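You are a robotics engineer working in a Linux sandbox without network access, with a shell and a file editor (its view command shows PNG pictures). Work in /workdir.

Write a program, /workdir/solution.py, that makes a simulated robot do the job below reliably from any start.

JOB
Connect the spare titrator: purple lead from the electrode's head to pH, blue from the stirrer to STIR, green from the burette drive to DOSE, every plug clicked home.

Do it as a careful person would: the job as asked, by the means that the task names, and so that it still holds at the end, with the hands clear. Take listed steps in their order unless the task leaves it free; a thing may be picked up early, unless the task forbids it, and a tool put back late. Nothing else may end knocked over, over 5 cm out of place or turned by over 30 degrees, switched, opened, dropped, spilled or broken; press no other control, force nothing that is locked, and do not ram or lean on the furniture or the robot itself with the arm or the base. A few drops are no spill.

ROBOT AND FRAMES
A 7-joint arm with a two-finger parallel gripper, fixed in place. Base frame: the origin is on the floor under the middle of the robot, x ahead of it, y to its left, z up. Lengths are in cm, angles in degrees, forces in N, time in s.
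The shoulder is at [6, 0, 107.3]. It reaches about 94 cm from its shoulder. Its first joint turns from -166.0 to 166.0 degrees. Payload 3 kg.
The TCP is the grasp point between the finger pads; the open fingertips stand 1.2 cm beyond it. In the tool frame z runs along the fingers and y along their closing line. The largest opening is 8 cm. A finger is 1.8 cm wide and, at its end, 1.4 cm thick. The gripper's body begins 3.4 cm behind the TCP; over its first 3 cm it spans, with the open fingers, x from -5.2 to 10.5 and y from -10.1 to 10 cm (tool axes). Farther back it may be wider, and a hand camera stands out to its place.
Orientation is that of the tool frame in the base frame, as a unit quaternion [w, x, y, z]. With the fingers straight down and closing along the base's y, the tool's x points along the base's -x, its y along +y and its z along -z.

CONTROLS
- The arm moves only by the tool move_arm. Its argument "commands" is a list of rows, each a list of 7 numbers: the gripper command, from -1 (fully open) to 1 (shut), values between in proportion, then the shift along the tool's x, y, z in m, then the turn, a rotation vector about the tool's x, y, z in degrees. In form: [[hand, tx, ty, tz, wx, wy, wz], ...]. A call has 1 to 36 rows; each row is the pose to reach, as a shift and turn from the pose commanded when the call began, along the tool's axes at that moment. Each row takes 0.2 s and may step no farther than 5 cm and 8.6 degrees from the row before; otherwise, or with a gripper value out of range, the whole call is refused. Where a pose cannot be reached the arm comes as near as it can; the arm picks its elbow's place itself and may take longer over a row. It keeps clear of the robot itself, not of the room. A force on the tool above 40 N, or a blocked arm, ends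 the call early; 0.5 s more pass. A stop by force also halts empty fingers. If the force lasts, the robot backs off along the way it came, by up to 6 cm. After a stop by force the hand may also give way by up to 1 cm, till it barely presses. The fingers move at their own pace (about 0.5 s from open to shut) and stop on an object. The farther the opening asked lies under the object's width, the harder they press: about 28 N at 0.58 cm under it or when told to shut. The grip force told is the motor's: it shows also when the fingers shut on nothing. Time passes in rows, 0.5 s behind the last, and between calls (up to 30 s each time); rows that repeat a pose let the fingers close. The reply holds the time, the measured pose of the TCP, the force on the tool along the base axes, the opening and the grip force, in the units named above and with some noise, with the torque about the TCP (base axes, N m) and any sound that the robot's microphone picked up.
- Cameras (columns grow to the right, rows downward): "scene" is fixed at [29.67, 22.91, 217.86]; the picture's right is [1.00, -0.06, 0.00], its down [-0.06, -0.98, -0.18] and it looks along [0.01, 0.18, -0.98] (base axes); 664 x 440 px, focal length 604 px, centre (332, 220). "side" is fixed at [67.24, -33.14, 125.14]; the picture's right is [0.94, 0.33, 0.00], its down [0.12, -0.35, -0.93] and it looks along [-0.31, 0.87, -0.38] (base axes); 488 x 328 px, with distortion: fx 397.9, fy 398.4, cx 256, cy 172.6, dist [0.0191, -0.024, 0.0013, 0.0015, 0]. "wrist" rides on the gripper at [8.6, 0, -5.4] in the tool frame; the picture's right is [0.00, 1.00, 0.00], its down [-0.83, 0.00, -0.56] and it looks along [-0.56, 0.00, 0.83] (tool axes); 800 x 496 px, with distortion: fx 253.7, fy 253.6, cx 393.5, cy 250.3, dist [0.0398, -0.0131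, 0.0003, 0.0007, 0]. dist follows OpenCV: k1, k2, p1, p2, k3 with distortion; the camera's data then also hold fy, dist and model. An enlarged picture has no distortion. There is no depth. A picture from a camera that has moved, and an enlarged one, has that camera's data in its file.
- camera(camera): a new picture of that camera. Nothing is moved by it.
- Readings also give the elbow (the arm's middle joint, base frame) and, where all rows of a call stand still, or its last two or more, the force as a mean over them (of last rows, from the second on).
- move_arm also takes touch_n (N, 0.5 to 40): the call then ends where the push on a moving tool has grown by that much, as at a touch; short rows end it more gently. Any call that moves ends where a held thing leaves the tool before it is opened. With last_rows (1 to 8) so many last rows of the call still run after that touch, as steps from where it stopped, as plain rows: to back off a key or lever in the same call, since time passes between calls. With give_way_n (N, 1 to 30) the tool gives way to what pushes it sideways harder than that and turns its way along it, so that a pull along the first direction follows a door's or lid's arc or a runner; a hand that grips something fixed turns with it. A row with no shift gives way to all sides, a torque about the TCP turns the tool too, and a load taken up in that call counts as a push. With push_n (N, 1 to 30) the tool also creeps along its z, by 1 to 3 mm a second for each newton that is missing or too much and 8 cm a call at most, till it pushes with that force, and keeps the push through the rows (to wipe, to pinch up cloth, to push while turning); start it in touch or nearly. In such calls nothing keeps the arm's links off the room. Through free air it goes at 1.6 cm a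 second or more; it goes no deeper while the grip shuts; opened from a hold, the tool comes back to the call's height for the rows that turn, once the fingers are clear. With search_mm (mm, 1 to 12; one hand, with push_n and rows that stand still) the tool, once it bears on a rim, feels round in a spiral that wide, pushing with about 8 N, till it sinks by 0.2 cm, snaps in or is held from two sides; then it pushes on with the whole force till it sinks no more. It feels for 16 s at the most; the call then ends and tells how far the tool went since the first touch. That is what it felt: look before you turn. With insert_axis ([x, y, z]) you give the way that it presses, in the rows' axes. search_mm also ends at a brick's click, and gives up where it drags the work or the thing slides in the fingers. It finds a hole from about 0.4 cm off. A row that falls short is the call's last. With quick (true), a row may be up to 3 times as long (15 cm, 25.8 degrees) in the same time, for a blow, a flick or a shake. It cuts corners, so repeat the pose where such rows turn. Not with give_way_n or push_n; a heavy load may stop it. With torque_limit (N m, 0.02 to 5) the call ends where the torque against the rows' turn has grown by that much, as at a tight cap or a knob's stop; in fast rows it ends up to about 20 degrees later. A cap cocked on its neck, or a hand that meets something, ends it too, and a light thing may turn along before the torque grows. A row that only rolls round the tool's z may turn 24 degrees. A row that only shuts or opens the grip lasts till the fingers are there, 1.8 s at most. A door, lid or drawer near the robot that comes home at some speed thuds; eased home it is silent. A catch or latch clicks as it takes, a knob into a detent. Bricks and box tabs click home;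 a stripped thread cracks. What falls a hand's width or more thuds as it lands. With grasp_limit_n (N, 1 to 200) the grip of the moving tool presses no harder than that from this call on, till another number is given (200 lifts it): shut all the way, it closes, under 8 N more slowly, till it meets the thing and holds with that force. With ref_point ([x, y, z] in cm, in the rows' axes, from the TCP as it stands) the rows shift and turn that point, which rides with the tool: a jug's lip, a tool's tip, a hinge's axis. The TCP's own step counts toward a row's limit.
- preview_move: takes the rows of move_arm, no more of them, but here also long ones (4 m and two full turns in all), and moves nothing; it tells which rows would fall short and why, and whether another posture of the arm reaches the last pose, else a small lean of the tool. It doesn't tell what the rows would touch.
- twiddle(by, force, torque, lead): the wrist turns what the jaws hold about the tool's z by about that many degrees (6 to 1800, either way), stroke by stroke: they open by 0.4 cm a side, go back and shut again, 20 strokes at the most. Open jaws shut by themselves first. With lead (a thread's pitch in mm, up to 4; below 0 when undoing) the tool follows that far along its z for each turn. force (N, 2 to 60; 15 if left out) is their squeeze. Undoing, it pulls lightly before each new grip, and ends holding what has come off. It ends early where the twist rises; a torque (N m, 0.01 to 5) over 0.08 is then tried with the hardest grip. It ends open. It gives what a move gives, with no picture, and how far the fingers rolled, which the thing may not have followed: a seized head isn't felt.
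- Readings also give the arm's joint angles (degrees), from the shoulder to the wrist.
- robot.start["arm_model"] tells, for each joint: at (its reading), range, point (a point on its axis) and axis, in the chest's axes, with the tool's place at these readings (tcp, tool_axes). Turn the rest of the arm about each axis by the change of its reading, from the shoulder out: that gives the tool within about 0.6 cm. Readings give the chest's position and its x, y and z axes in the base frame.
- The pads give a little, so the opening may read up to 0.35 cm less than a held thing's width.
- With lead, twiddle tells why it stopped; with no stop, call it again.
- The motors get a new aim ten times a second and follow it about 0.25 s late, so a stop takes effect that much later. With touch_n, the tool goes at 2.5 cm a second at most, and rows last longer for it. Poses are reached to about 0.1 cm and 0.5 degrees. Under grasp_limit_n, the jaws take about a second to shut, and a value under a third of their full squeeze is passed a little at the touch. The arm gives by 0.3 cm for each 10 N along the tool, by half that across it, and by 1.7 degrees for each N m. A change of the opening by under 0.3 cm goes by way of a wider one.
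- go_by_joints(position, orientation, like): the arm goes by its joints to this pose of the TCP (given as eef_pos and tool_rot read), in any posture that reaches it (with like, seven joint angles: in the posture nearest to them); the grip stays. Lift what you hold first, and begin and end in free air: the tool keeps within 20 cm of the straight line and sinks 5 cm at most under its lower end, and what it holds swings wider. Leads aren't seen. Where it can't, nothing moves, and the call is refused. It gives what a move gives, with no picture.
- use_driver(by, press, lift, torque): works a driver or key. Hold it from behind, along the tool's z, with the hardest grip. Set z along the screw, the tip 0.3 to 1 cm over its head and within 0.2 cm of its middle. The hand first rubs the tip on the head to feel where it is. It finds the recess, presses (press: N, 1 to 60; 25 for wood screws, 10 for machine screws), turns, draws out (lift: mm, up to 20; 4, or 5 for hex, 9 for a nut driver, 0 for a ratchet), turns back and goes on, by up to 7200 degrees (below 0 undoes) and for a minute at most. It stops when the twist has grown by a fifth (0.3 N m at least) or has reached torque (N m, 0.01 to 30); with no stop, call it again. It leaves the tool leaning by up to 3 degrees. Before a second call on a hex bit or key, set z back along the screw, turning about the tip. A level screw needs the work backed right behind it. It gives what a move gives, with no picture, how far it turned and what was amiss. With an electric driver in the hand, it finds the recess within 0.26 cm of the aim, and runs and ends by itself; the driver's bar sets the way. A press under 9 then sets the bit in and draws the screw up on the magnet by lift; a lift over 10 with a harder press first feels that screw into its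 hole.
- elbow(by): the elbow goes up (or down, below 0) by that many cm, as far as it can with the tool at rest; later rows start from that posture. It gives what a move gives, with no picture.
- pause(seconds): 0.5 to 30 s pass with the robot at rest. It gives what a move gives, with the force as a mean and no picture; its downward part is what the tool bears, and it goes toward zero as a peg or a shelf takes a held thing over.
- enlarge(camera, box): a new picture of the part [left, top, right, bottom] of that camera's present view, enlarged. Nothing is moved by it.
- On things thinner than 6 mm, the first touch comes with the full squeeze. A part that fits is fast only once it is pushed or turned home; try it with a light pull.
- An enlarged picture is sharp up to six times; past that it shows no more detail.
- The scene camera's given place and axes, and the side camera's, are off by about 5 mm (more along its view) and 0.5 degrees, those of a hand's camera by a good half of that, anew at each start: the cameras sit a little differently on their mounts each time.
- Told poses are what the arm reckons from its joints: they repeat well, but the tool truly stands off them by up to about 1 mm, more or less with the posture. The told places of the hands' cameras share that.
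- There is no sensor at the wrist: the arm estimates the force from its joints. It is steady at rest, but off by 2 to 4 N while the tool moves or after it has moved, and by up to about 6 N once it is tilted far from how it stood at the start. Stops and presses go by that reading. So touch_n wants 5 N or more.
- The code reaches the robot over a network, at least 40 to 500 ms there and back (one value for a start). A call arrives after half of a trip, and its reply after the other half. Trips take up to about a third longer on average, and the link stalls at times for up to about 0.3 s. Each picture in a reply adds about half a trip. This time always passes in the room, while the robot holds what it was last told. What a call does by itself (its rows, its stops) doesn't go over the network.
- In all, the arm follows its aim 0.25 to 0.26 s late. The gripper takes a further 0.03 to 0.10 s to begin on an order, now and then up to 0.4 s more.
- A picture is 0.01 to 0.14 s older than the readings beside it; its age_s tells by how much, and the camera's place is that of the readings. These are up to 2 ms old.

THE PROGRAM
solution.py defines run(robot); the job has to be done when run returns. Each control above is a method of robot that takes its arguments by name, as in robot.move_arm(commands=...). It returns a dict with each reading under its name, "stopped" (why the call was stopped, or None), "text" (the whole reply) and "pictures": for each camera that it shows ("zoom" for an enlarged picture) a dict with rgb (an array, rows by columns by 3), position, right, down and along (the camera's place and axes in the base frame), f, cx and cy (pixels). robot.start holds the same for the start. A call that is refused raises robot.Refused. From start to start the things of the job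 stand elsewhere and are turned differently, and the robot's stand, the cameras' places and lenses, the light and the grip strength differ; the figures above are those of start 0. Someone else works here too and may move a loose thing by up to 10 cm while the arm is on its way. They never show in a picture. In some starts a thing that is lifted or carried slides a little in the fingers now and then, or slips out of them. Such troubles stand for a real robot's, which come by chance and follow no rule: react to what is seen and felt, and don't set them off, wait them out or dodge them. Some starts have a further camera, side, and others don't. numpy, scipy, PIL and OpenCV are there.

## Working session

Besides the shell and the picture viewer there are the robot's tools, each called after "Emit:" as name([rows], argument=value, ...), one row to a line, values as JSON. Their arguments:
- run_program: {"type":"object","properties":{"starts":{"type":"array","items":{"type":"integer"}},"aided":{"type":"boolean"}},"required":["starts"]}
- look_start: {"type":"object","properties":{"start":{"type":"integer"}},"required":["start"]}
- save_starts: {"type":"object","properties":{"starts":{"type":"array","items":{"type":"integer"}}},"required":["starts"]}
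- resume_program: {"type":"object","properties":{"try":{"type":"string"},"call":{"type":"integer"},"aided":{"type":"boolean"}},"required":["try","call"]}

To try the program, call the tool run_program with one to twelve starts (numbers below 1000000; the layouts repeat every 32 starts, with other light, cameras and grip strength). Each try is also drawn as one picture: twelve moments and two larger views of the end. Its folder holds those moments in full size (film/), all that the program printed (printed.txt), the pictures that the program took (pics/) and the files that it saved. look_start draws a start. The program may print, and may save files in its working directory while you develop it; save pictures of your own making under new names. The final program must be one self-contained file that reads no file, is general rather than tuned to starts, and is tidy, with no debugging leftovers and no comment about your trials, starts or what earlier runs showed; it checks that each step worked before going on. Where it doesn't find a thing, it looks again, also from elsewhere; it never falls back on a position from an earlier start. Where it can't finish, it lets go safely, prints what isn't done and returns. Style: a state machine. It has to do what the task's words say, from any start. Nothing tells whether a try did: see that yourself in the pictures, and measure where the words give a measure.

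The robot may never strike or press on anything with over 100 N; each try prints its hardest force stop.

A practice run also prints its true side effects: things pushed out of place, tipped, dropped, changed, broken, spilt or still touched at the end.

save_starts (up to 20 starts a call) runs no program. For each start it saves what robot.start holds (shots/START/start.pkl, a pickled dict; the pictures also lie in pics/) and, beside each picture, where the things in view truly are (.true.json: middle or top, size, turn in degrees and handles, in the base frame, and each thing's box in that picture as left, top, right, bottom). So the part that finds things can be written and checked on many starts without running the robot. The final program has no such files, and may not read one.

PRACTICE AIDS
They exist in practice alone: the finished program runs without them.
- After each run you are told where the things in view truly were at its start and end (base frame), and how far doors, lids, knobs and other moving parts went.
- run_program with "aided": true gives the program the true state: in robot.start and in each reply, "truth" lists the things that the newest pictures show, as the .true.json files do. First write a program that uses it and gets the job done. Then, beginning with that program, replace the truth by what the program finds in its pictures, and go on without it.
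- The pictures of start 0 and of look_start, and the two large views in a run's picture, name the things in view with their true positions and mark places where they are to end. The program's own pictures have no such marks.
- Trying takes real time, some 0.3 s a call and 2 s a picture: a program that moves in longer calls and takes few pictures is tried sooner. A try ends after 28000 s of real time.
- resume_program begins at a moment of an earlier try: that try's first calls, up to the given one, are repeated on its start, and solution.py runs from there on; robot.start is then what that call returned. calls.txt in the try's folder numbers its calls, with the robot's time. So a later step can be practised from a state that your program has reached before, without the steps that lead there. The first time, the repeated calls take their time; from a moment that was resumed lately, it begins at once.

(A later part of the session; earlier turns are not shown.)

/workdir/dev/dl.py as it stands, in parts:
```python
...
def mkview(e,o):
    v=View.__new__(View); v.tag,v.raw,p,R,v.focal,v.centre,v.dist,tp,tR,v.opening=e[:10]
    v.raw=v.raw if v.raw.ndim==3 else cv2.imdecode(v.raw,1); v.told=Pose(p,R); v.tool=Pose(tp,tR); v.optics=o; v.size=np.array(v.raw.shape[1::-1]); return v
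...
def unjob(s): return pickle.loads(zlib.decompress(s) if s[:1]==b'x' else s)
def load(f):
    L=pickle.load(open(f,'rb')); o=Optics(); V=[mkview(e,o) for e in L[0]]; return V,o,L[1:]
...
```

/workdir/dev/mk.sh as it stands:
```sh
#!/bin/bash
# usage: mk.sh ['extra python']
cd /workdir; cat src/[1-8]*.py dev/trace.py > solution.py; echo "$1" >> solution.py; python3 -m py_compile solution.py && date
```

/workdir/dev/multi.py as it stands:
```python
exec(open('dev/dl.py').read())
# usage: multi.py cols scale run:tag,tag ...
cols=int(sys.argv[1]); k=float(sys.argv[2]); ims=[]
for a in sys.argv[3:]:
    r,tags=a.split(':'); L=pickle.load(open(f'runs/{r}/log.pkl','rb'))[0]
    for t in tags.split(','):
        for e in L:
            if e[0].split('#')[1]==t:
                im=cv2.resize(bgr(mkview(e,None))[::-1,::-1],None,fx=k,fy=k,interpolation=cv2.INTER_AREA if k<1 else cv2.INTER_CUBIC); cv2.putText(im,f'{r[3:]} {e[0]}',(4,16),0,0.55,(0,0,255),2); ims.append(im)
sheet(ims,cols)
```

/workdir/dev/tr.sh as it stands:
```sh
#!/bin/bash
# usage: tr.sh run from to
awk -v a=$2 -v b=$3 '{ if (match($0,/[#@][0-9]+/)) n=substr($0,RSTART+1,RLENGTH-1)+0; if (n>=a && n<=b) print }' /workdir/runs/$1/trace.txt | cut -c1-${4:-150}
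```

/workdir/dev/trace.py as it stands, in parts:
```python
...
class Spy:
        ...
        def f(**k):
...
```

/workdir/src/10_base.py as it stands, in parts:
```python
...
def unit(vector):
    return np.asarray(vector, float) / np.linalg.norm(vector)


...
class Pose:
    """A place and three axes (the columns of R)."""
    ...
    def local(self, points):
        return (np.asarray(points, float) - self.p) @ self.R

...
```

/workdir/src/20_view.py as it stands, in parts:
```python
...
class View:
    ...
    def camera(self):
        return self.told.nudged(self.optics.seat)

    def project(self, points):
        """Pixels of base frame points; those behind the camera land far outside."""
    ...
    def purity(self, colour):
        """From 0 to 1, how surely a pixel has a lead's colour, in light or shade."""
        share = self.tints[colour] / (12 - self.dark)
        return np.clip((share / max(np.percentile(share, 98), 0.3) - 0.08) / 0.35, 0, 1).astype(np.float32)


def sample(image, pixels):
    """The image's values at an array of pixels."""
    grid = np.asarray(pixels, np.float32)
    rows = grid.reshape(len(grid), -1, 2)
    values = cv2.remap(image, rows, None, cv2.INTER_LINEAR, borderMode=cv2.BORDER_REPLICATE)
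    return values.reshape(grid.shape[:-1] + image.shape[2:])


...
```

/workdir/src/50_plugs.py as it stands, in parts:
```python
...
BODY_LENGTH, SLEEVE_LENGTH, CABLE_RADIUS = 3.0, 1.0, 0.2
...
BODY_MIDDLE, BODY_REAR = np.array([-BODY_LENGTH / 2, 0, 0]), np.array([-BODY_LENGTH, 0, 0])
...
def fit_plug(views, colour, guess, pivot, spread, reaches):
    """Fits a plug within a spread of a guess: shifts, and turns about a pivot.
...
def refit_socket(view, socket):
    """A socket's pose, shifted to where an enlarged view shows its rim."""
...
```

View /workdir/view/a.png

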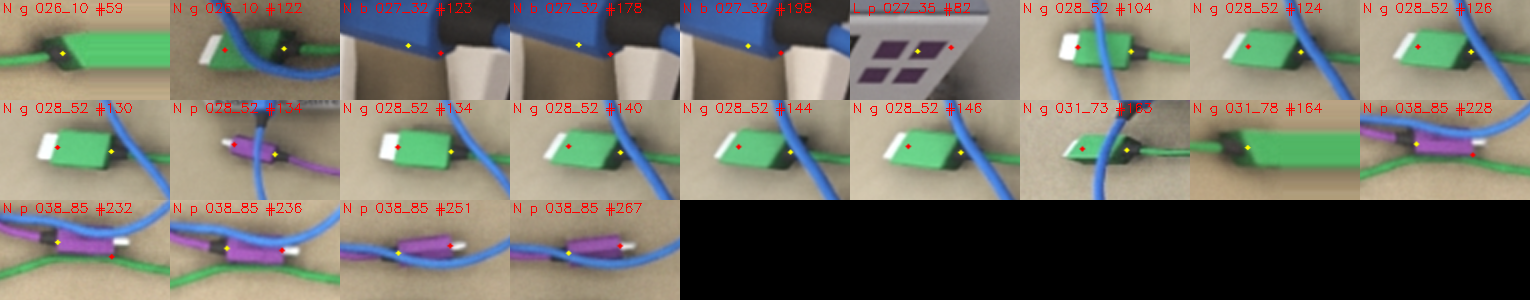

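```bash
cd /workdir && cp -r src old/src_039 && dev/mk.sh
```

```text
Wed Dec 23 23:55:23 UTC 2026
```

Emit:
run_program(starts=[87,88,89,90,91,94,95,96])

```text
start 87: the program ran to its end; ended at 312 s after 216 calls; force stops 0; side effects: none; picture: runs/039_start87/film.png
truly, at the start (base frame, cm): green lead middle [43.6, 43.1, 74.3]; green plug middle [26.0, 57.0, 74.6], turned 51.0 degrees; green plug middle [61.0, 28.9, 74.6], turned -129.0 degrees; blue lead middle [36.1, 58.2, 74.3]; blue plug middle [20.2, 74.4, 74.7], turned 44.0 degrees; blue plug middle [51.7, 41.7, 74.7], turned -136.0 degrees; purple lead middle [45.8, 54.4, 74.3]; purple plug middle [27.4, 70.6, 74.7], turned 48.0 degrees; purple plug middle [63.8, 37.9, 74.7], turned -132.0 degrees
truly, at the end (base frame, cm): green lead middle [48.3, 41.6, 76.3]; green plug middle [51.4, 52.9, 79.0], turned -45.0 degrees; green plug middle [63.8, 40.5, 79.0], turned -45.0 degrees; blue lead middle [35.2, 55.7, 76.5]; blue plug middle [32.2, 72.5, 79.0], turned -45.0 degrees; blue plug middle [48.1, 56.6, 79.0], turned -44.0 degrees; purple lead middle [37.3, 69.2, 86.0]; purple plug middle [37.0, 77.3, 94.5], turned -89.0 degrees; purple plug middle [44.3, 59.9, 78.9], turned -45.0 degrees; green case middle [70.9, 17.2, 74.8], turned -51.0 degrees; tin middle [76.9, 23.2, 74.8], turned -30.0 degrees
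truly, parts that move: mailer left inner wall turns from 90 (shut) to 0 (open) degrees: 0 at the start, 0 to 0 on the way, 0 at the end; mailer left wall top turns from 90 (shut) to 0 (open) degrees: 0 at the start, 0 to 0 on the way, 0 at the end; mailer left outer wall turns from 90 (shut) to 0 (open) degrees: 0 at the start, 0 to 0 on the way, 0 at the end; mailer left back ear turns from 90 (shut) to 0 (open) degrees: 0 at the start, 0 to 0 on the way, 0 at the end; mailer left front ear turns from 90 (shut) to 0 (open) degrees: -0 at the start, -0 to -0 on the way, -0 at the end
 | pH@15 mvg@24 rakp@32 mvp@46 OK | head@72 mvp@81 OK | rrer@109 mvb@118(#122 touch) OK | STIR@144 OK | rive@163 OK | DOSE@183 OK END cpu 37 MB 426 plugged [1, 1, 1, 1, 1, 1]

start 88: the program ran to its end; ended at 252 s after 187 calls; force stops 0; side effects: none; picture: runs/039_start88/film.png
truly, at the start (base frame, cm): green lead middle [35.6, 43.1, 74.3]; green plug middle [17.9, 56.9, 74.6], turned 52.0 degrees; green plug middle [53.1, 29.0, 74.6], turned -128.0 degrees; blue lead middle [25.3, 57.1, 74.3]; blue plug middle [9.2, 73.1, 74.7], turned 45.0 degrees; blue plug middle [41.1, 40.8, 74.7], turned -136.0 degrees; purple lead middle [32.1, 56.3, 74.3]; purple plug middle [15.0, 73.9, 74.7], turned 43.0 degrees; purple plug middle [48.7, 38.4, 74.7], turned -137.0 degrees
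truly, at the end (base frame, cm): green lead middle [41.2, 42.0, 76.3]; green plug middle [44.4, 52.9, 79.0], turned -45.0 degrees; green plug middle [56.7, 40.5, 79.0], turned -45.0 degrees; blue lead middle [27.6, 55.9, 76.5]; blue plug middle [25.1, 72.5, 79.0], turned -46.0 degrees; blue plug middle [41.0, 56.6, 79.0], turned -45.0 degrees; purple lead middle [30.5, 69.1, 86.0]; purple plug middle [30.0, 77.3, 94.5], turned -104.0 degrees; purple plug middle [37.3, 59.9, 78.9], turned -45.0 degrees; green case middle [63.9, 17.2, 74.8], turned -51.0 degrees; tin middle [69.9, 23.2, 74.8], turned -30.0 degrees
truly, parts that move: mailer left inner wall turns from 90 (shut) to 0 (open) degrees: 0 at the start, 0 to 0 on the way, 0 at the end; mailer left wall top turns from 90 (shut) to 0 (open) degrees: 0 at the start, 0 to 0 on the way, 0 at the end; mailer left outer wall turns from 90 (shut) to 0 (open) degrees: 0 at the start, 0 to 0 on the way, 0 at the end; mailer left front ear turns from 90 (shut) to 0 (open) degrees: -0 at the start, -0 to -0 on the way, -0 at the end; mailer left back ear turns from 90 (shut) to 0 (open) degrees: 0 at the start, 0 to 0 on the way, 0 at the end
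 | pH@15 OK | head@34 mvp@43 OK | rrer@71 OK | STIR@91 OK | rive@110 OK | DOSE@130 OK ins che che che che che che regb@166 ins(#170 touch) rel che END cpu 23 MB 426 plugged [1, 1, 1, 1, 1, 1]

start 89: the program ran to its end; ended at 440 s after 249 calls; force stops 0; side effects: none; picture: runs/039_start89/film.png
truly, at the start (base frame, cm): green lead middle [19.5, 36.2, 74.3]; green plug middle [5.1, 53.4, 74.6], turned 39.0 degrees; green plug middle [33.6, 18.7, 74.6], turned -141.0 degrees; blue lead middle [19.3, 56.3, 74.3]; blue plug middle [3.1, 72.3, 74.7], turned 45.0 degrees; blue plug middle [35.2, 40.1, 74.7], turned -135.0 degrees; purple lead middle [17.9, 50.2, 74.3]; purple plug middle [-0.1, 66.8, 74.7], turned 47.0 degrees; purple plug middle [35.6, 33.2, 74.7], turned -133.0 degrees
truly, at the end (base frame, cm): green lead middle [27.1, 34.5, 76.3]; green plug middle [30.2, 45.8, 79.0], turned -45.0 degrees; green plug middle [42.6, 33.4, 79.0], turned -45.0 degrees; blue lead middle [14.0, 48.7, 76.5]; blue plug middle [11.0, 65.4, 79.0], turned -45.0 degrees; blue plug middle [26.9, 49.5, 79.0], turned -45.0 degrees; purple lead middle [16.2, 62.2, 86.1]; purple plug middle [15.8, 70.2, 94.5], turned -77.0 degrees; purple plug middle [23.2, 52.9, 79.0], turned -45.0 degrees; green case middle [49.7, 10.1, 74.8], turned -51.0 degrees; tin middle [55.7, 16.1, 74.8], turned -30.0 degrees
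truly, parts that move: mailer left inner wall turns from 90 (shut) to 0 (open) degrees: 0 at the start, 0 to 0 on the way, 0 at the end; mailer left wall top turns from 90 (shut) to 0 (open) degrees: 0 at the start, 0 to 0 on the way, 0 at the end; mailer left front ear turns from 90 (shut) to 0 (open) degrees: -0 at the start, -0 to -0 on the way, -0 at the end; mailer left outer wall turns from 90 (shut) to 0 (open) degrees: 0 at the start, 0 to 0 on the way, 0 at the end; mailer left back ear turns from 90 (shut) to 0 (open) degrees: 0 at the start, 0 to 0 on the way, 0 at the end
 | pH@19 mvp@28 OK | head@58 mvp@67 OK | rrer@99 rakb@101 mvb@115 OK | STIR@141 rakb@143 mvb@157 OK | rive@183 OK(#202 short;JOINTS) | DOSE@207 OK(#226 short;JOINTS) END cpu 31 MB 444 plugged [1, 1, 1, 1, 1, 1]

start 90: the program ran to its end; ended at 285 s after 198 calls; force stops 0; side effects: none; picture: runs/039_start90/film.png
truly, at the start (base frame, cm): green lead middle [40.0, 6.8, 74.3]; green plug middle [38.8, 29.2, 74.6], turned 3.0 degrees; green plug middle [40.9, -15.6, 74.6], turned -177.0 degrees; blue lead middle [46.3, 21.3, 74.3]; blue plug middle [49.1, 43.8, 74.7], turned -8.0 degrees; blue plug middle [43.1, -1.2, 74.7], turned 172.0 degrees; purple lead middle [50.6, 20.9, 74.3]; purple plug middle [53.8, 45.2, 74.7], turned -8.0 degrees; purple plug middle [47.0, -3.3, 74.7], turned 172.0 degrees
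truly, at the end (base frame, cm): green lead middle [43.6, 0.3, 76.3]; green plug middle [53.7, 6.0, 79.0], turned -90.0 degrees; green plug middle [53.7, -11.5, 79.0], turned -90.0 degrees; blue lead middle [44.2, 19.5, 76.4]; blue plug middle [54.0, 33.5, 79.0], turned -90.0 degrees; blue plug middle [54.0, 11.0, 79.0], turned -89.0 degrees; purple lead middle [55.0, 27.1, 86.0]; purple plug middle [60.8, 33.5, 94.5], turned -126.0 degrees; purple plug middle [53.8, 16.0, 79.0], turned -90.0 degrees; green case middle [42.3, -33.0, 74.8], turned -96.0 degrees; tin middle [50.8, -33.0, 74.8], turned -75.0 degrees
truly, parts that move: mailer left inner wall turns from 90 (shut) to 0 (open) degrees: 0 at the start, 0 to 0 on the way, 0 at the end; mailer left wall top turns from 90 (shut) to 0 (open) degrees: 0 at the start, 0 to 0 on the way, 0 at the end; mailer left outer wall turns from 90 (shut) to 0 (open) degrees: 0 at the start, 0 to 0 on the way, 0 at the end; mailer left front ear turns from 90 (shut) to 0 (open) degrees: -0 at the start, -0 to -0 on the way, -0 at the end; mailer left back ear turns from 90 (shut) to 0 (open) degrees: 0 at the start, 0 to 0 on the way, 0 at the end
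 | pH@15 mvp@24 OK | head@50 mvp@60 OK | rrer@88 mvb@97 OK | STIR@123 OK | rive@143 OK | DOSE@163 OK END cpu 24 MB 426 plugged [1, 1, 1, 1, 1, 1]

start 91: the program ran to its end; ended at 360 s after 222 calls; force stops 0; side effects: none; picture: runs/039_start91/film.png
truly, at the start (base frame, cm): green lead middle [55.1, 2.3, 74.3]; green plug middle [55.6, 24.7, 74.6], turned -1.0 degrees; green plug middle [54.8, -20.2, 74.6], turned -179.0 degrees; blue lead middle [55.2, 12.9, 74.4]; blue plug middle [50.9, 35.2, 74.7], turned 8.0 degrees; blue plug middle [57.7, -9.5, 74.7], turned 180.0 degrees; purple lead middle [63.9, 12.8, 74.3]; purple plug middle [63.4, 37.2, 74.7], turned 0.0 degrees; purple plug middle [63.8, -11.7, 74.7], turned -180.0 degrees; white flask middle [48.9, -38.8, 74.9], turned -82.0 degrees; green case middle [57.3, -38.0, 74.8], turned -96.0 degrees; tin middle [65.8, -38.0, 74.8], turned -75.0 degrees; mailer left inner wall middle [58.3, -51.6, 74.1], turned to 0.0 degrees (shut 90.0, open 0.0)
truly, at the end (base frame, cm): green lead middle [58.6, -4.8, 76.4]; green plug middle [68.7, 1.0, 79.0], turned -90.0 degrees; green plug middle [68.7, -16.5, 79.0], turned -90.0 degrees; blue lead middle [59.3, 14.5, 76.5]; blue plug middle [69.0, 28.5, 79.0], turned -91.0 degrees; blue plug middle [69.0, 6.0, 79.0], turned -89.0 degrees; purple lead middle [70.4, 22.4, 86.0]; purple plug middle [75.8, 28.5, 94.5], turned -122.0 degrees; purple plug middle [68.8, 11.0, 79.0], turned -90.0 degrees; green case middle [57.3, -38.0, 74.8], turned -96.0 degrees; tin middle [65.8, -38.0, 74.8], turned -75.0 degrees
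truly, parts that move: mailer left inner wall turns from 90 (shut) to 0 (open) degrees: 0 at the start, 0 to 0 on the way, 0 at the end; mailer left wall top turns from 90 (shut) to 0 (open) degrees: 0 at the start, 0 to 0 on the way, 0 at the end; mailer left outer wall turns from 90 (shut) to 0 (open) degrees: 0 at the start, 0 to 0 on the way, 0 at the end; mailer left front ear turns from 90 (shut) to 0 (open) degrees: -0 at the start, -0 to -0 on the way, -0 at the end; mailer left back ear turns from 90 (shut) to 0 (open) degrees: 0 at the start, 0 to 0 on the way, 0 at the end
 | pH@15 mvb@24 mvp@39 OK | head@65 mvp@74 OK | rrer@104 OK | STIR@124 loc mea gra(#132 touch) car aim INS rel che | rive@143 OK | DOSE@163 OK ins che che che che che che regb@201 ins(#205 touch) rel che END cpu 27 MB 426 plugged [1, 1, 1, 1, 1, 1]

start 94: the program ran to its end; ended at 265 s after 168 calls; force stops 0; side effects: none; picture: runs/039_start94/film.png
truly, at the start (base frame, cm): green lead middle [59.6, 9.0, 74.3]; green plug middle [58.6, 31.4, 74.6], turned 2.0 degrees; green plug middle [60.3, -13.5, 74.6], turned -178.0 degrees; blue lead middle [64.4, 15.9, 74.3]; blue plug middle [62.3, 38.5, 74.7], turned 5.0 degrees; blue plug middle [66.0, -6.7, 74.7], turned -175.0 degrees; purple lead middle [70.9, 6.1, 74.3]; purple plug middle [68.7, 30.5, 74.7], turned 5.0 degrees; purple plug middle [72.7, -18.3, 74.7], turned -175.0 degrees
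truly, at the end (base frame, cm): green lead middle [63.6, 0.3, 76.3]; green plug middle [73.7, 6.0, 79.0], turned -90.0 degrees; green plug middle [73.7, -11.5, 79.0], turned -90.0 degrees; blue lead middle [64.2, 19.5, 76.4]; blue plug middle [74.0, 33.5, 79.0], turned -90.0 degrees; blue plug middle [74.0, 11.0, 79.0], turned -89.0 degrees; purple lead middle [74.5, 25.9, 85.5]; purple plug middle [80.8, 33.5, 94.5], turned 40.0 degrees; purple plug middle [73.8, 16.0, 79.0], turned -90.0 degrees; green case middle [62.3, -33.0, 74.8], turned -96.0 degrees; tin middle [70.8, -33.0, 74.8], turned -75.0 degrees
truly, parts that move: mailer left inner wall turns from 90 (shut) to 0 (open) degrees: 0 at the start, 0 to 0 on the way, 0 at the end; mailer left wall top turns from 90 (shut) to 0 (open) degrees: 0 at the start, 0 to 0 on the way, 0 at the end; mailer left outer wall turns from 90 (shut) to 0 (open) degrees: 0 at the start, 0 to 0 on the way, 0 at the end; mailer left back ear turns from 90 (shut) to 0 (open) degrees: 0 at the start, 0 to 0 on the way, 0 at the end; mailer left front ear turns from 90 (shut) to 0 (open) degrees: -0 at the start, -0 to -0 on the way, -0 at the end
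 | pH@15 rakp@17 mvp@31 OK | head@56 OK | rrer@78 OK | STIR@97 OK | rive@116 OK | DOSE@136 OK END cpu 22 MB 426 plugged [1, 1, 1, 1, 1, 1]

start 95: the program ran to its end; ended at 247 s after 178 calls; force stops 0; side effects: none; picture: runs/039_start95/film.png
truly, at the start (base frame, cm): green lead middle [57.2, -2.6, 74.3]; green plug middle [54.4, 19.7, 74.6], turned 5.0 degrees; green plug middle [59.9, -24.9, 74.6], turned -173.0 degrees; blue lead middle [57.9, 8.5, 74.3]; blue plug middle [56.8, 31.2, 74.7], turned 2.0 degrees; blue plug middle [57.8, -14.2, 74.7], turned 176.0 degrees; purple lead middle [62.9, 2.1, 74.3]; purple plug middle [61.0, 26.5, 74.7], turned 4.0 degrees; purple plug middle [64.3, -22.3, 74.7], turned -176.0 degrees
truly, at the end (base frame, cm): green lead middle [57.7, -11.2, 76.6]; green plug middle [68.7, -4.0, 79.0], turned -90.0 degrees; green plug middle [68.7, -21.6, 79.0], turned -90.0 degrees; blue lead middle [60.5, 7.5, 78.2]; blue plug middle [69.0, 23.4, 79.0], turned -88.0 degrees; blue plug middle [69.0, 0.9, 79.0], turned -89.0 degrees; purple lead middle [70.0, 17.3, 85.9]; purple plug middle [75.8, 23.5, 94.5], turned -84.0 degrees; purple plug middle [68.8, 6.0, 78.9], turned -89.0 degrees; green case middle [57.3, -43.0, 74.8], turned -96.0 degrees; tin middle [65.8, -43.0, 74.8], turned -75.0 degrees
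truly, parts that move: mailer left inner wall turns from 90 (shut) to 0 (open) degrees: 0 at the start, 0 to 0 on the way, 0 at the end; mailer left back ear turns from 90 (shut) to 0 (open) degrees: 0 at the start, 0 to 0 on the way, 0 at the end; mailer left wall top turns from 90 (shut) to 0 (open) degrees: 0 at the start, 0 to 0 on the way, 0 at the end; mailer left outer wall turns from 90 (shut) to 0 (open) degrees: 0 at the start, 0 to 0 on the way, 0 at the end
 | pH@15 mvp@24 OK | head@50 mvp@59 OK | rrer@87 OK | STIR@106 OK | rive@126 OK | DOSE@146 OK END cpu 23 MB 426 plugged [1, 1, 1, 1, 1, 1]

start 96: the program ran to its end; ended at 299 s after 204 calls; force stops 0; side effects: none; picture: runs/039_start96/film.png
truly, at the start (base frame, cm): green lead middle [39.6, 42.4, 74.3]; green plug middle [22.2, 56.5, 74.6], turned 50.0 degrees; green plug middle [56.8, 27.9, 74.6], turned -130.0 degrees; blue lead middle [33.4, 53.9, 74.3]; blue plug middle [18.0, 70.3, 74.7], turned 47.0 degrees; blue plug middle [48.7, 37.3, 74.7], turned -137.0 degrees; purple lead middle [35.6, 51.5, 74.4]; purple plug middle [15.6, 65.4, 74.7], turned 46.0 degrees; purple plug middle [55.8, 37.7, 74.7], turned -125.0 degrees
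truly, at the end (base frame, cm): green lead middle [44.7, 38.1, 76.3]; green plug middle [47.9, 49.3, 78.9], turned -45.0 degrees; green plug middle [60.3, 36.9, 79.0], turned -45.0 degrees; blue lead middle [31.6, 52.2, 76.5]; blue plug middle [28.6, 68.9, 79.0], turned -45.0 degrees; blue plug middle [44.5, 53.0, 79.0], turned -45.0 degrees; purple lead middle [33.7, 64.4, 86.8]; purple plug middle [33.4, 73.7, 94.5], turned -165.0 degrees; purple plug middle [40.8, 56.4, 79.0], turned -45.0 degrees; green case middle [67.4, 13.7, 74.8], turned -51.0 degrees; tin middle [73.4, 19.7, 74.8], turned -30.0 degrees
truly, parts that move: mailer left inner wall turns from 90 (shut) to 0 (open) degrees: 0 at the start, 0 to 0 on the way, 0 at the end; mailer left wall top turns from 90 (shut) to 0 (open) degrees: 0 at the start, 0 to 0 on the way, 0 at the end; mailer left outer wall turns from 90 (shut) to 0 (open) degrees: 0 at the start, 0 to 0 on the way, 0 at the end; mailer left back ear turns from 90 (shut) to 0 (open) degrees: 0 at the start, 0 to 0 on the way, 0 at the end
 | pH@15 mvb@24 rakp@32 mvp@46 OK | head@71 OK | rrer@95 mvb@104 OK | STIR@130 OK | rive@149 OK | DOSE@169 OK END cpu 26 MB 428 plugged [1, 1, 1, 1, 1, 1]
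```

```bash
cd /workdir && for r in 039_start88 039_start91; do grep -A1 "fit_seated_plug blue" runs/$r/trace.txt | grep "fit_seated\|regrip" | cut -c1-70; done; dev/tr.sh 039_start88 166 175 120 | grep "#";  dev/tr.sh 039_start91 201 207 120 | grep "#"; python3 dev/multi.py 4 0.48 039_start88:162,164,166,174 039_start91:197,199,201,209
```

```text
     fit_seated_plug blue [0.01, 0.01, 0.0] [2.8, 0.1, 0.2]
     fit_seated_plug blue [0.0, -0.02, -0.0] [6.6, -0.3, 0.2]
     fit_seated_plug blue [-0.0, -0.01, 0.0] [9.1, -0.4, -0.3]
     fit_seated_plug blue [-0.41, -0.01, 0.01] [3.4, 0.4, 1.2]
     fit_seated_plug blue [-0.0, -0.0, 0.01] [-7.0, 1.0, 1.3]
     fit_seated_plug blue [-0.17, 0.01, 0.0] [3.7, 0.2, 1.3]
regrip @166 the stirrer 
     fit_seated_plug blue [0.01, 0.01, 0.0] [1.9, 0.4, -0.3]
     fit_seated_plug blue [0.01, -0.01, -0.0] [8.2, -0.4, -0.4]
     fit_seated_plug blue [0.01, 0.01, 0.0] [1.6, 0.4, -0.3]
     fit_seated_plug blue [0.01, 0.01, -0.0] [-1.2, 0.4, -0.1]
     fit_seated_plug blue [0.01, -0.02, -0.01] [8.6, -0.2, 0.3]
     fit_seated_plug blue [0.01, -0.02, -0.01] [7.4, -0.3, 0.2]
     fit_seated_plug blue [-0.5, 0.0, -0.0] [-0.5, 0.1, 0.2]
     fit_seated_plug blue [-0.2, -0.0, 0.01] [-6.5, 0.4, 0.4]
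     fit_seated_plug blue [0.01, 0.01, 0.0] [-4.0, 0.4, 0.4]
regrip @201 the stirrer 
     fit_seated_plug blue [0.01, 0.01, -0.0] [-1.2, -0.1, -0.3]
     fit_seated_plug blue [0.0, -0.02, -0.01] [7.9, 0.1, 0.4]
     fit_seated_plug blue [0.01, 0.01, -0.0] [-2.1, 0.4, -0.5]
   #167 t227 move 7 u22.55 v3.33 z11.37 h-0 F [-2, -2, 0] w 2.82 [109, 48, -34, 101, 18, 17, 28]   
   #168 t230 move 10 u22.55 v2.89 z5.85 h-0 F [-2, -2, -1] w 2.82 [106, 55, -31, 97, 21, 13, 27]   
   #169 t231 move 2 u22.56 v2.90 z5.85 h-0 F [-2, -2, -1] w 1.27 [106, 55, -31, 97, 21, 13, 27]   
   #170 t233 move 9 u22.57 v2.89 z5.83 h-0 F [-3, -2, 0] w 1.27 [106, 55, -31, 97, 21, 13, 27]  stopped in row 7: the fo
   #171 t234 move 2 u22.57 v2.90 z5.83 h-0 F [-2, -2, 0] w 2.77 [106, 55, -31, 97, 21, 13, 27]   
   #172 t235 move 2 u22.56 v3.35 z11.31 h-0 F [-1, 0, 0] w 2.77 [109, 48, -34, 101, 19, 17, 28]   
   #173 t237 move 7 u31.46 v3.98 z27.05 h0 F [-2, -2, 1] w 2.77 [96, 53, -29, 51, 23, 80, 29]   
   #175 t241 move 14 u-31.50 v4.14 z26.84 h0 F [1, 0, -1] w 2.77 [71, 26, -46, 101, 22, 62, -29]   
   #202 t330 move 7 u22.62 v3.37 z11.34 h-0 F [-3, 0, 0] w 2.8 [50, 36, -25, 117, -4, 6, 37]   
   #203 t332 move 10 u22.57 v2.81 z5.87 h-0 F [-1, -1, 1] w 2.8 [47, 44, -22, 113, -3, 2, 37]   
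   #204 t334 move 2 u22.53 v2.83 z5.86 h-0 F [-1, -1, 1] w 1.26 [47, 44, -22, 113, -3, 2, 37]   
   #205 t336 move 9 u22.52 v2.80 z5.89 h-0 F [-5, -3, 1] w 1.26 [47, 44, -22, 113, -3, 3, 37]  stopped in row 8: the for
   #206 t338 move 2 u22.60 v2.78 z5.89 h-0 F [-2, -1, 1] w 2.76 [48, 44, -22, 113, -3, 2, 37]   
   #207 t339 move 2 u22.60 v3.25 z11.40 h-0 F [0, 0, -1] w 2.76 [50, 36, -25, 116, -4, 6, 36]   
```

View /workdir/view/a.png

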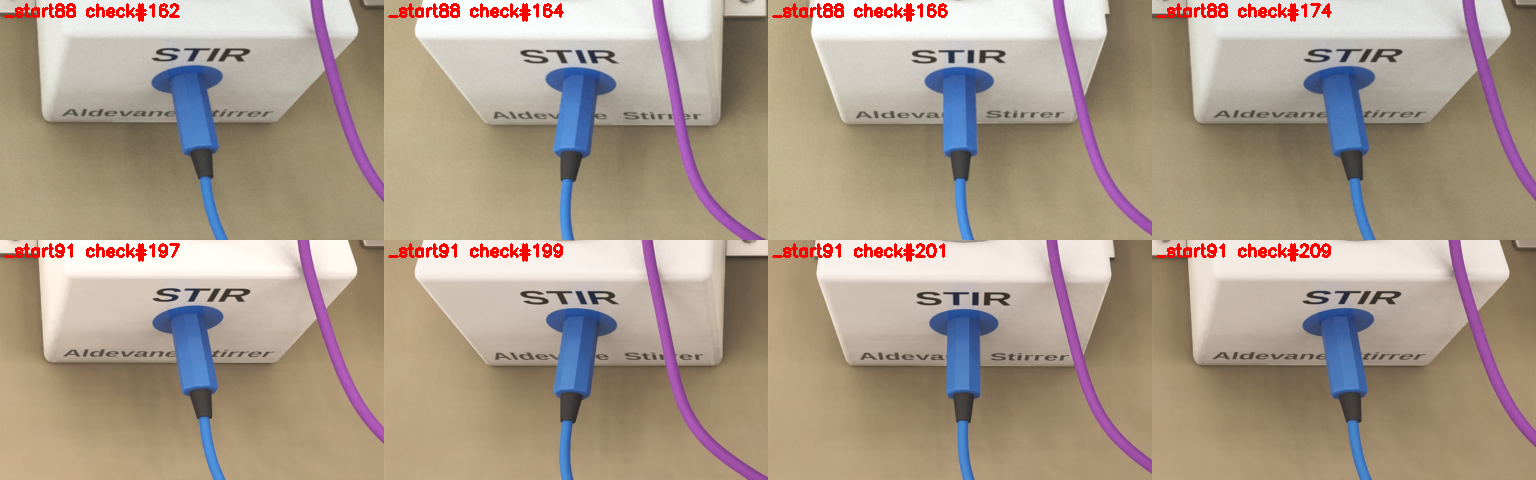

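View /workdir/runs/039_start95/film.png

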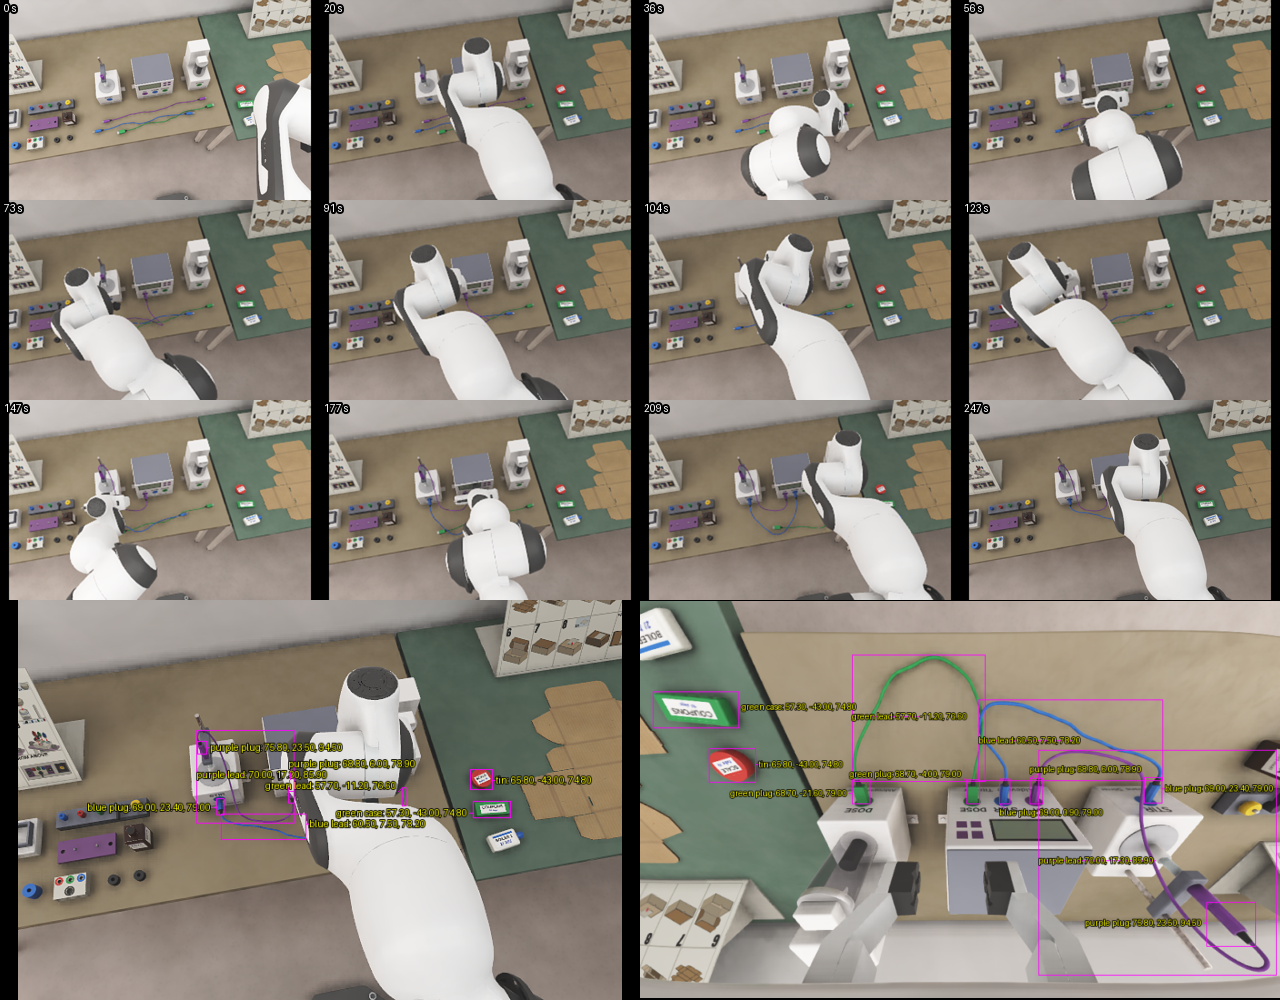

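```bash
cd /workdir && cat > dev/t_gap.py <<'EOF'
exec(open('dev/dl.py').read())
from multiprocessing import Pool
cv2.setNumThreads(1)
def rear_step(view, colour, plug):
    eye=plug.local(view.camera.p); toward=unit(eye*[0,1,1])
    line=lambda x,r: view.project(plug([[-BODY_LENGTH+x+dx,0,0]+r*toward for dx in (-0.06,0,0.06)]))
    pur=view.purity(colour)
    return sample(pur,line(0.1,0.45)).mean()-sample(pur,line(-0.25,0.38)).mean()
def one(d):
    try:
        S=pickle.load(open(d+'/states.pkl','rb')); L=pickle.load(open(d+'/log.pkl','rb'))[0]
    except Exception as e: return []
    out=[]; job=unjob(S[max(S)][0]); b=job.bench
    for e in L:
        if not e[0].startswith('check'): continue
        v=mkview(e,job.arm.optics)
        s=min(b.sockets,key=lambda s:np.linalg.norm(v.project(s.pose(BODY_MIDDLE))-v.size/2)); mouth=refit_socket(v,s)
        fits=[fit_plug([v], s.colour, mouth * Pose([-gap, 0, 0]), np.zeros(3), (1, 0.04, 0.04, 12, 2, 3),(0.4, 0.25, 0.15, 0.1)) for gap in (0.0, 0.5, 1.0)]
        out.append((d[5:],e[0],s.name,[(-mouth.local(p.p)[0],seen[0],rear_step(v,s.colour,p)) for p,seen in fits]))
    return out
ds=sorted(sum([glob.glob(f'runs/{r}*') for r in sys.argv[1:]],[]))
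R=sum(Pool(2).map(one,ds,1),[]); pickle.dump(R,open('view/gaps.pkl','wb')); print(len(R))
EOF
time python3 dev/t_gap.py 030 031 035 036 037 039; python3 - <<'EOF'
import pickle,numpy as np
R=pickle.load(open('/workdir/view/gaps.pkl','rb'))
for d,t,n,F in R:
    ok=[f for f in F if f[1]>.5 and f[0]>-.15]
    if not ok: continue
    a=max(ok,key=lambda f:f[1]); b=max(ok,key=lambda f:f[1]+.4*f[2])
    if abs(a[0]-b[0])>.06 or b[0]>.115 or b[2]<.5: print(d,t[5:],n[-6:],'old %.2f new %.2f'%(a[0],b[0]),np.round(F,2).tolist())
EOF
```

```text
506
030_start60 #212 DOSE old 0.15 new 0.15 [[0.07, 0.73, 1.0], [0.15, 0.78, 1.0], [0.42, 0.52, 0.0]]
030_start60 #214 DOSE old 0.17 new 0.17 [[0.06, 0.73, 1.0], [0.17, 0.8, 1.0], [0.43, 0.59, 0.0]]
030_start60 #224 DOSE old 0.15 new 0.15 [[0.06, 0.69, 1.0], [0.15, 0.71, 1.0], [0.35, 0.52, 0.0]]
030_start60 #228  drive old 0.10 new -0.02 [[-0.02, 0.69, 1.0], [0.1, 0.73, 0.68], [0.44, 0.51, 0.0]]
030_start60 #230 DOSE old 0.14 new 0.14 [[0.14, 0.73, 1.0], [0.14, 0.78, 1.0], [0.39, 0.53, 0.0]]
030_start66 #71 s head old 0.41 new 0.41 [[0.03, 0.38, 1.0], [0.02, 0.44, 1.0], [0.41, 0.63, 0.0]]
030_start66 #191  drive old 0.07 new -0.03 [[-0.03, 0.69, 1.0], [0.07, 0.77, 0.72], [0.67, 0.49, 0.0]]
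030_start67 #163  drive old 0.08 new -0.01 [[-0.01, 0.69, 1.0], [0.08, 0.75, 0.67], [0.57, 0.51, 0.0]]
030_start67 #183 DOSE old 0.06 new -0.01 [[-0.01, 0.71, 1.0], [0.06, 0.73, 0.82], [0.59, 0.51, 0.0]]
030_start67 #187 DOSE old 0.09 new -0.02 [[-0.02, 0.75, 1.0], [0.09, 0.78, 0.67], [0.62, 0.49, 0.0]]
030_start69 #192 DOSE old 0.09 new -0.01 [[-0.01, 0.73, 1.0], [0.09, 0.76, 0.71], [0.7, 0.51, -0.04]]
030_start69 #194  drive old 0.08 new -0.00 [[0.08, 0.75, 0.91], [-0.0, 0.75, 1.0], [0.66, 0.49, 0.0]]
030_start71 #211  drive old 0.10 new -0.01 [[-0.01, 0.69, 1.0], [0.1, 0.73, 0.82], [0.56, 0.51, 0.0]]
030_start71 #213 DOSE old 0.09 new -0.02 [[-0.02, 0.73, 1.0], [0.09, 0.75, 0.67], [0.58, 0.49, 0.0]]
031_start72 #207 pH old 0.17 new 0.17 [[0.17, 0.92, 1.0], [0.17, 0.94, 1.0], [0.56, 0.66, 0.0]]
031_start72 #209 pH old 0.16 new 0.16 [[0.16, 0.92, 1.0], [0.16, 0.94, 1.0], [0.48, 0.65, 0.0]]
031_start72 #211 pH old 0.16 new 0.16 [[0.17, 0.92, 1.0], [0.16, 0.96, 1.0], [0.7, 0.63, 0.0]]
031_start73 #99 s head old 0.12 new 0.12 [[0.12, 0.84, 1.0], [0.11, 0.78, 1.0], [0.74, 0.61, 0.0]]
031_start73 #239 pH old 0.12 new 0.12 [[0.12, 0.88, 1.0], [0.12, 0.84, 1.0], [0.34, 0.64, 0.43]]
031_start74 #87 s head old 0.30 new 0.30 [[0.08, 0.48, 1.0], [0.24, 0.34, 0.33], [0.3, 0.65, 0.0]]
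031_start74 #186  drive old 0.10 new -0.01 [[-0.01, 0.71, 1.0], [0.1, 0.77, 0.75], [0.59, 0.49, 0.0]]
031_start75 #181  drive old 0.09 new -0.01 [[-0.01, 0.69, 1.0], [0.09, 0.76, 0.67], [0.49, 0.49, 0.0]]
031_start75 #187 pH old 0.24 new 0.24 [[0.24, 0.92, 1.0], [0.25, 0.9, 1.0], [0.28, 0.71, 1.0]]
031_start75 #189 pH old 0.24 new 0.24 [[0.24, 0.96, 1.0], [0.24, 0.94, 1.0], [0.47, 0.66, 0.04]]
031_start75 #191 pH old 0.24 new 0.24 [[0.25, 0.59, 1.0], [0.24, 0.88, 1.0], [-0.39, 0.67, 0.0]]
031_start76 #152  drive old 0.08 new -0.02 [[-0.02, 0.73, 1.0], [0.08, 0.76, 0.71], [0.59, 0.49, 0.0]]
031_start76 #172 DOSE old 0.09 new -0.02 [[-0.02, 0.69, 1.0], [0.09, 0.73, 0.71], [0.39, 0.55, 0.0]]
031_start76 #176 DOSE old 0.08 new -0.01 [[-0.01, 0.73, 1.0], [0.08, 0.79, 0.68], [0.6, 0.51, 0.0]]
031_start77 #173 DOSE old 0.07 new 0.00 [[0.0, 0.69, 1.0], [0.07, 0.73, 0.81], [0.52, 0.51, 0.0]]
031_start77 #175  drive old 0.09 new -0.01 [[-0.01, 0.71, 1.0], [0.09, 0.76, 0.69], [0.71, 0.45, -0.26]]
031_start78 #249  drive old 0.10 new -0.00 [[-0.0, 0.71, 1.0], [0.1, 0.75, 0.84], [0.74, 0.49, -0.33]]
031_start78 #281 s head old 0.58 new 0.58 [[-0.04, 0.36, 1.0], [0.05, 0.4, 1.0], [0.58, 0.57, 0.0]]
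035_start79 #193 DOSE old 0.08 new -0.01 [[-0.01, 0.73, 1.0], [0.08, 0.75, 0.8], [0.64, 0.49, 0.0]]
035_start79 #195  drive old 0.09 new -0.01 [[-0.01, 0.73, 1.0], [0.09, 0.75, 0.78], [0.7, 0.47, -0.01]]
035_start80 #167  drive old 0.08 new 0.00 [[0.0, 0.71, 1.0], [0.08, 0.71, 0.89], [0.57, 0.51, 0.0]]
035_start80 #186 DOSE old 0.08 new 0.00 [[0.0, 0.73, 1.0], [0.08, 0.75, 0.79], [0.69, 0.45, 0.0]]
035_start81 #102 s head old 0.98 new 0.08 [[0.04, 0.41, 1.0], [0.08, 0.53, 1.0], [0.98, 0.57, -1.0]]
035_start81 #222 DOSE old 0.09 new -0.02 [[-0.02, 0.71, 1.0], [0.09, 0.76, 0.74], [0.51, 0.49, 0.0]]
035_start82 #145  drive old 0.09 new -0.02 [[-0.02, 0.71, 1.0], [0.09, 0.76, 0.67], [0.74, 0.47, -0.47]]
035_start82 #164 DOSE old 0.13 new 0.13 [[0.02, 0.73, 1.0], [0.13, 0.77, 1.0], [0.55, 0.49, 0.0]]
035_start82 #170  drive old 0.09 new -0.01 [[-0.01, 0.69, 1.0], [0.09, 0.73, 0.72], [0.54, 0.49, 0.0]]
035_start82 #174 STIR old 0.61 new 0.61 [[-0.38, 0.86, 0.0], [0.61, 0.58, 0.0], [0.84, 0.54, -0.71]]
035_start84 #160  drive old 0.08 new -0.04 [[-0.04, 0.73, 1.0], [0.08, 0.75, 0.72], [0.55, 0.51, 0.0]]
035_start85 #86 s head old 0.12 new 0.12 [[0.12, 0.8, 1.0], [0.13, 0.6, 1.0], [0.72, 0.44, 0.0]]
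035_start85 #218  drive old 0.08 new -0.02 [[-0.02, 0.73, 1.0], [0.08, 0.75, 0.68], [0.49, 0.51, 0.0]]
036_start85 #212 DOSE old 0.14 new 0.14 [[0.14, 0.77, 1.0], [0.14, 0.75, 1.0], [0.7, 0.49, 0.0]]
036_start85 #216  drive old 0.05 new -0.02 [[0.05, 0.75, 0.78], [-0.02, 0.73, 1.0], [0.89, 0.45, -1.0]]
036_start85 #218 DOSE old 0.16 new 0.16 [[0.16, 0.76, 1.0], [0.16, 0.71, 1.0], [0.68, 0.49, 0.0]]
036_start85 #226 pH old 0.28 new 0.28 [[0.28, 0.92, 1.0], [0.28, 0.9, 1.0], [0.55, 0.7, 0.29]]
036_start85 #228 pH old 0.30 new 0.30 [[0.3, 0.88, 1.0], [0.3, 0.9, 1.0], [0.55, 0.66, 0.33]]
036_start85 #230 pH old 0.30 new 0.30 [[0.32, 0.84, 1.0], [0.3, 0.96, 1.0], [0.68, 0.59, 0.0]]
037_start85 #277 DOSE old 0.15 new 0.15 [[0.03, 0.75, 1.0], [0.15, 0.8, 1.0], [0.47, 0.55, 0.0]]
037_start85 #279 DOSE old 0.13 new 0.13 [[0.13, 0.8, 1.0], [0.13, 0.8, 1.0], [0.57, 0.51, 0.0]]
037_start85 #289 DOSE old 0.13 new 0.13 [[0.13, 0.78, 1.0], [0.13, 0.78, 1.0], [0.55, 0.53, 0.0]]
037_start85 #291 DOSE old 0.12 new 0.12 [[0.12, 0.84, 1.0], [0.13, 0.78, 1.0], [0.53, 0.53, 0.0]]
037_start85 #293 DOSE old 0.14 new 0.14 [[0.14, 0.82, 1.0], [0.14, 0.76, 1.0], [0.81, 0.53, -0.21]]
037_start85 #305 DOSE old 0.13 new 0.13 [[0.01, 0.75, 1.0], [0.13, 0.77, 0.98], [0.51, 0.53, 0.0]]
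037_start85 #313 pH old 0.29 new 0.29 [[0.29, 0.88, 1.0], [0.29, 0.88, 1.0], [0.66, 0.64, 0.0]]
037_start85 #315 pH old 0.30 new 0.30 [[0.3, 0.94, 1.0], [0.3, 0.94, 1.0], [0.55, 0.66, 0.33]]
037_start85 #317 pH old 0.31 new 0.31 [[0.29, 0.82, 1.0], [0.31, 0.84, 1.0], [0.68, 0.63, 0.0]]
039_start87 #183  drive old 0.09 new -0.04 [[-0.04, 0.69, 1.0], [0.09, 0.73, 0.67], [0.77, 0.43, -0.55]]
039_start87 #203 DOSE old 0.08 new -0.02 [[-0.02, 0.73, 1.0], [0.08, 0.75, 0.69], [0.83, 0.45, -0.95]]
039_start87 #205  drive old 0.10 new -0.03 [[-0.03, 0.71, 1.0], [0.1, 0.71, 0.66], [0.58, 0.49, 0.0]]
039_start88 #162 tirrer old 0.41 new 0.41 [[-0.37, 0.8, 0.0], [0.41, 0.68, 0.0], [0.49, 0.68, 0.0]]
039_start88 #166 tirrer old 0.17 new 0.17 [[-0.36, 0.8, 0.0], [0.17, 0.73, 0.35], [1.07, 0.55, -1.0]]
039_start89 #54 pH old 0.38 new 0.38 [[-0.37, 0.74, 0.0], [0.38, 0.7, 0.0], [0.81, 0.6, -0.68]]
039_start89 #95 s head old 0.22 new 0.22 [[0.01, 0.36, 1.0], [0.03, 0.4, 1.0], [0.22, 0.71, 0.57]]
039_start89 #238 pH old 0.49 new 0.49 [[-0.37, 0.66, 0.0], [0.49, 0.66, 0.0], [0.53, 0.6, 0.0]]
039_start90 #185  drive old 0.08 new -0.01 [[-0.01, 0.71, 1.0], [0.08, 0.76, 0.8], [0.63, 0.49, 0.0]]
039_start90 #195 s head old 0.14 new 0.14 [[0.15, 0.56, 1.0], [0.14, 0.62, 1.0], [0.47, 0.61, 0.02]]
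039_start91 #163  drive old 0.09 new -0.02 [[-0.02, 0.71, 1.0], [0.09, 0.73, 0.8], [0.5, 0.51, 0.0]]
039_start91 #183 DOSE old 0.09 new -0.01 [[-0.01, 0.67, 1.0], [0.09, 0.76, 0.69], [0.62, 0.47, 0.0]]
039_start91 #197 tirrer old 0.50 new 0.50 [[-0.38, 0.86, 0.0], [0.5, 0.66, 0.0], [0.57, 0.62, 0.0]]
039_start91 #199 tirrer old 0.20 new 0.20 [[-0.38, 0.84, 0.0], [0.2, 0.7, 0.29], [0.57, 0.56, 0.0]]
039_start91 #211  drive old 0.09 new -0.01 [[-0.01, 0.71, 1.0], [0.09, 0.75, 0.72], [0.74, 0.43, -0.32]]
039_start94 #157  drive old 0.08 new -0.00 [[-0.0, 0.75, 1.0], [0.08, 0.78, 0.84], [0.53, 0.51, 0.0]]
039_start95 #146  drive old 0.08 new -0.02 [[-0.02, 0.71, 1.0], [0.08, 0.77, 0.85], [0.84, 0.45, -0.94]]
039_start95 #167  drive old 0.08 new -0.01 [[-0.01, 0.73, 1.0], [0.08, 0.78, 0.72], [0.73, 0.47, -0.33]]
039_start96 #169  drive old 0.08 new -0.01 [[-0.01, 0.69, 1.0], [0.08, 0.78, 0.68], [0.71, 0.49, -0.24]]
real	0m53.973s
user	1m27.803s
sys	0m3.734s
```

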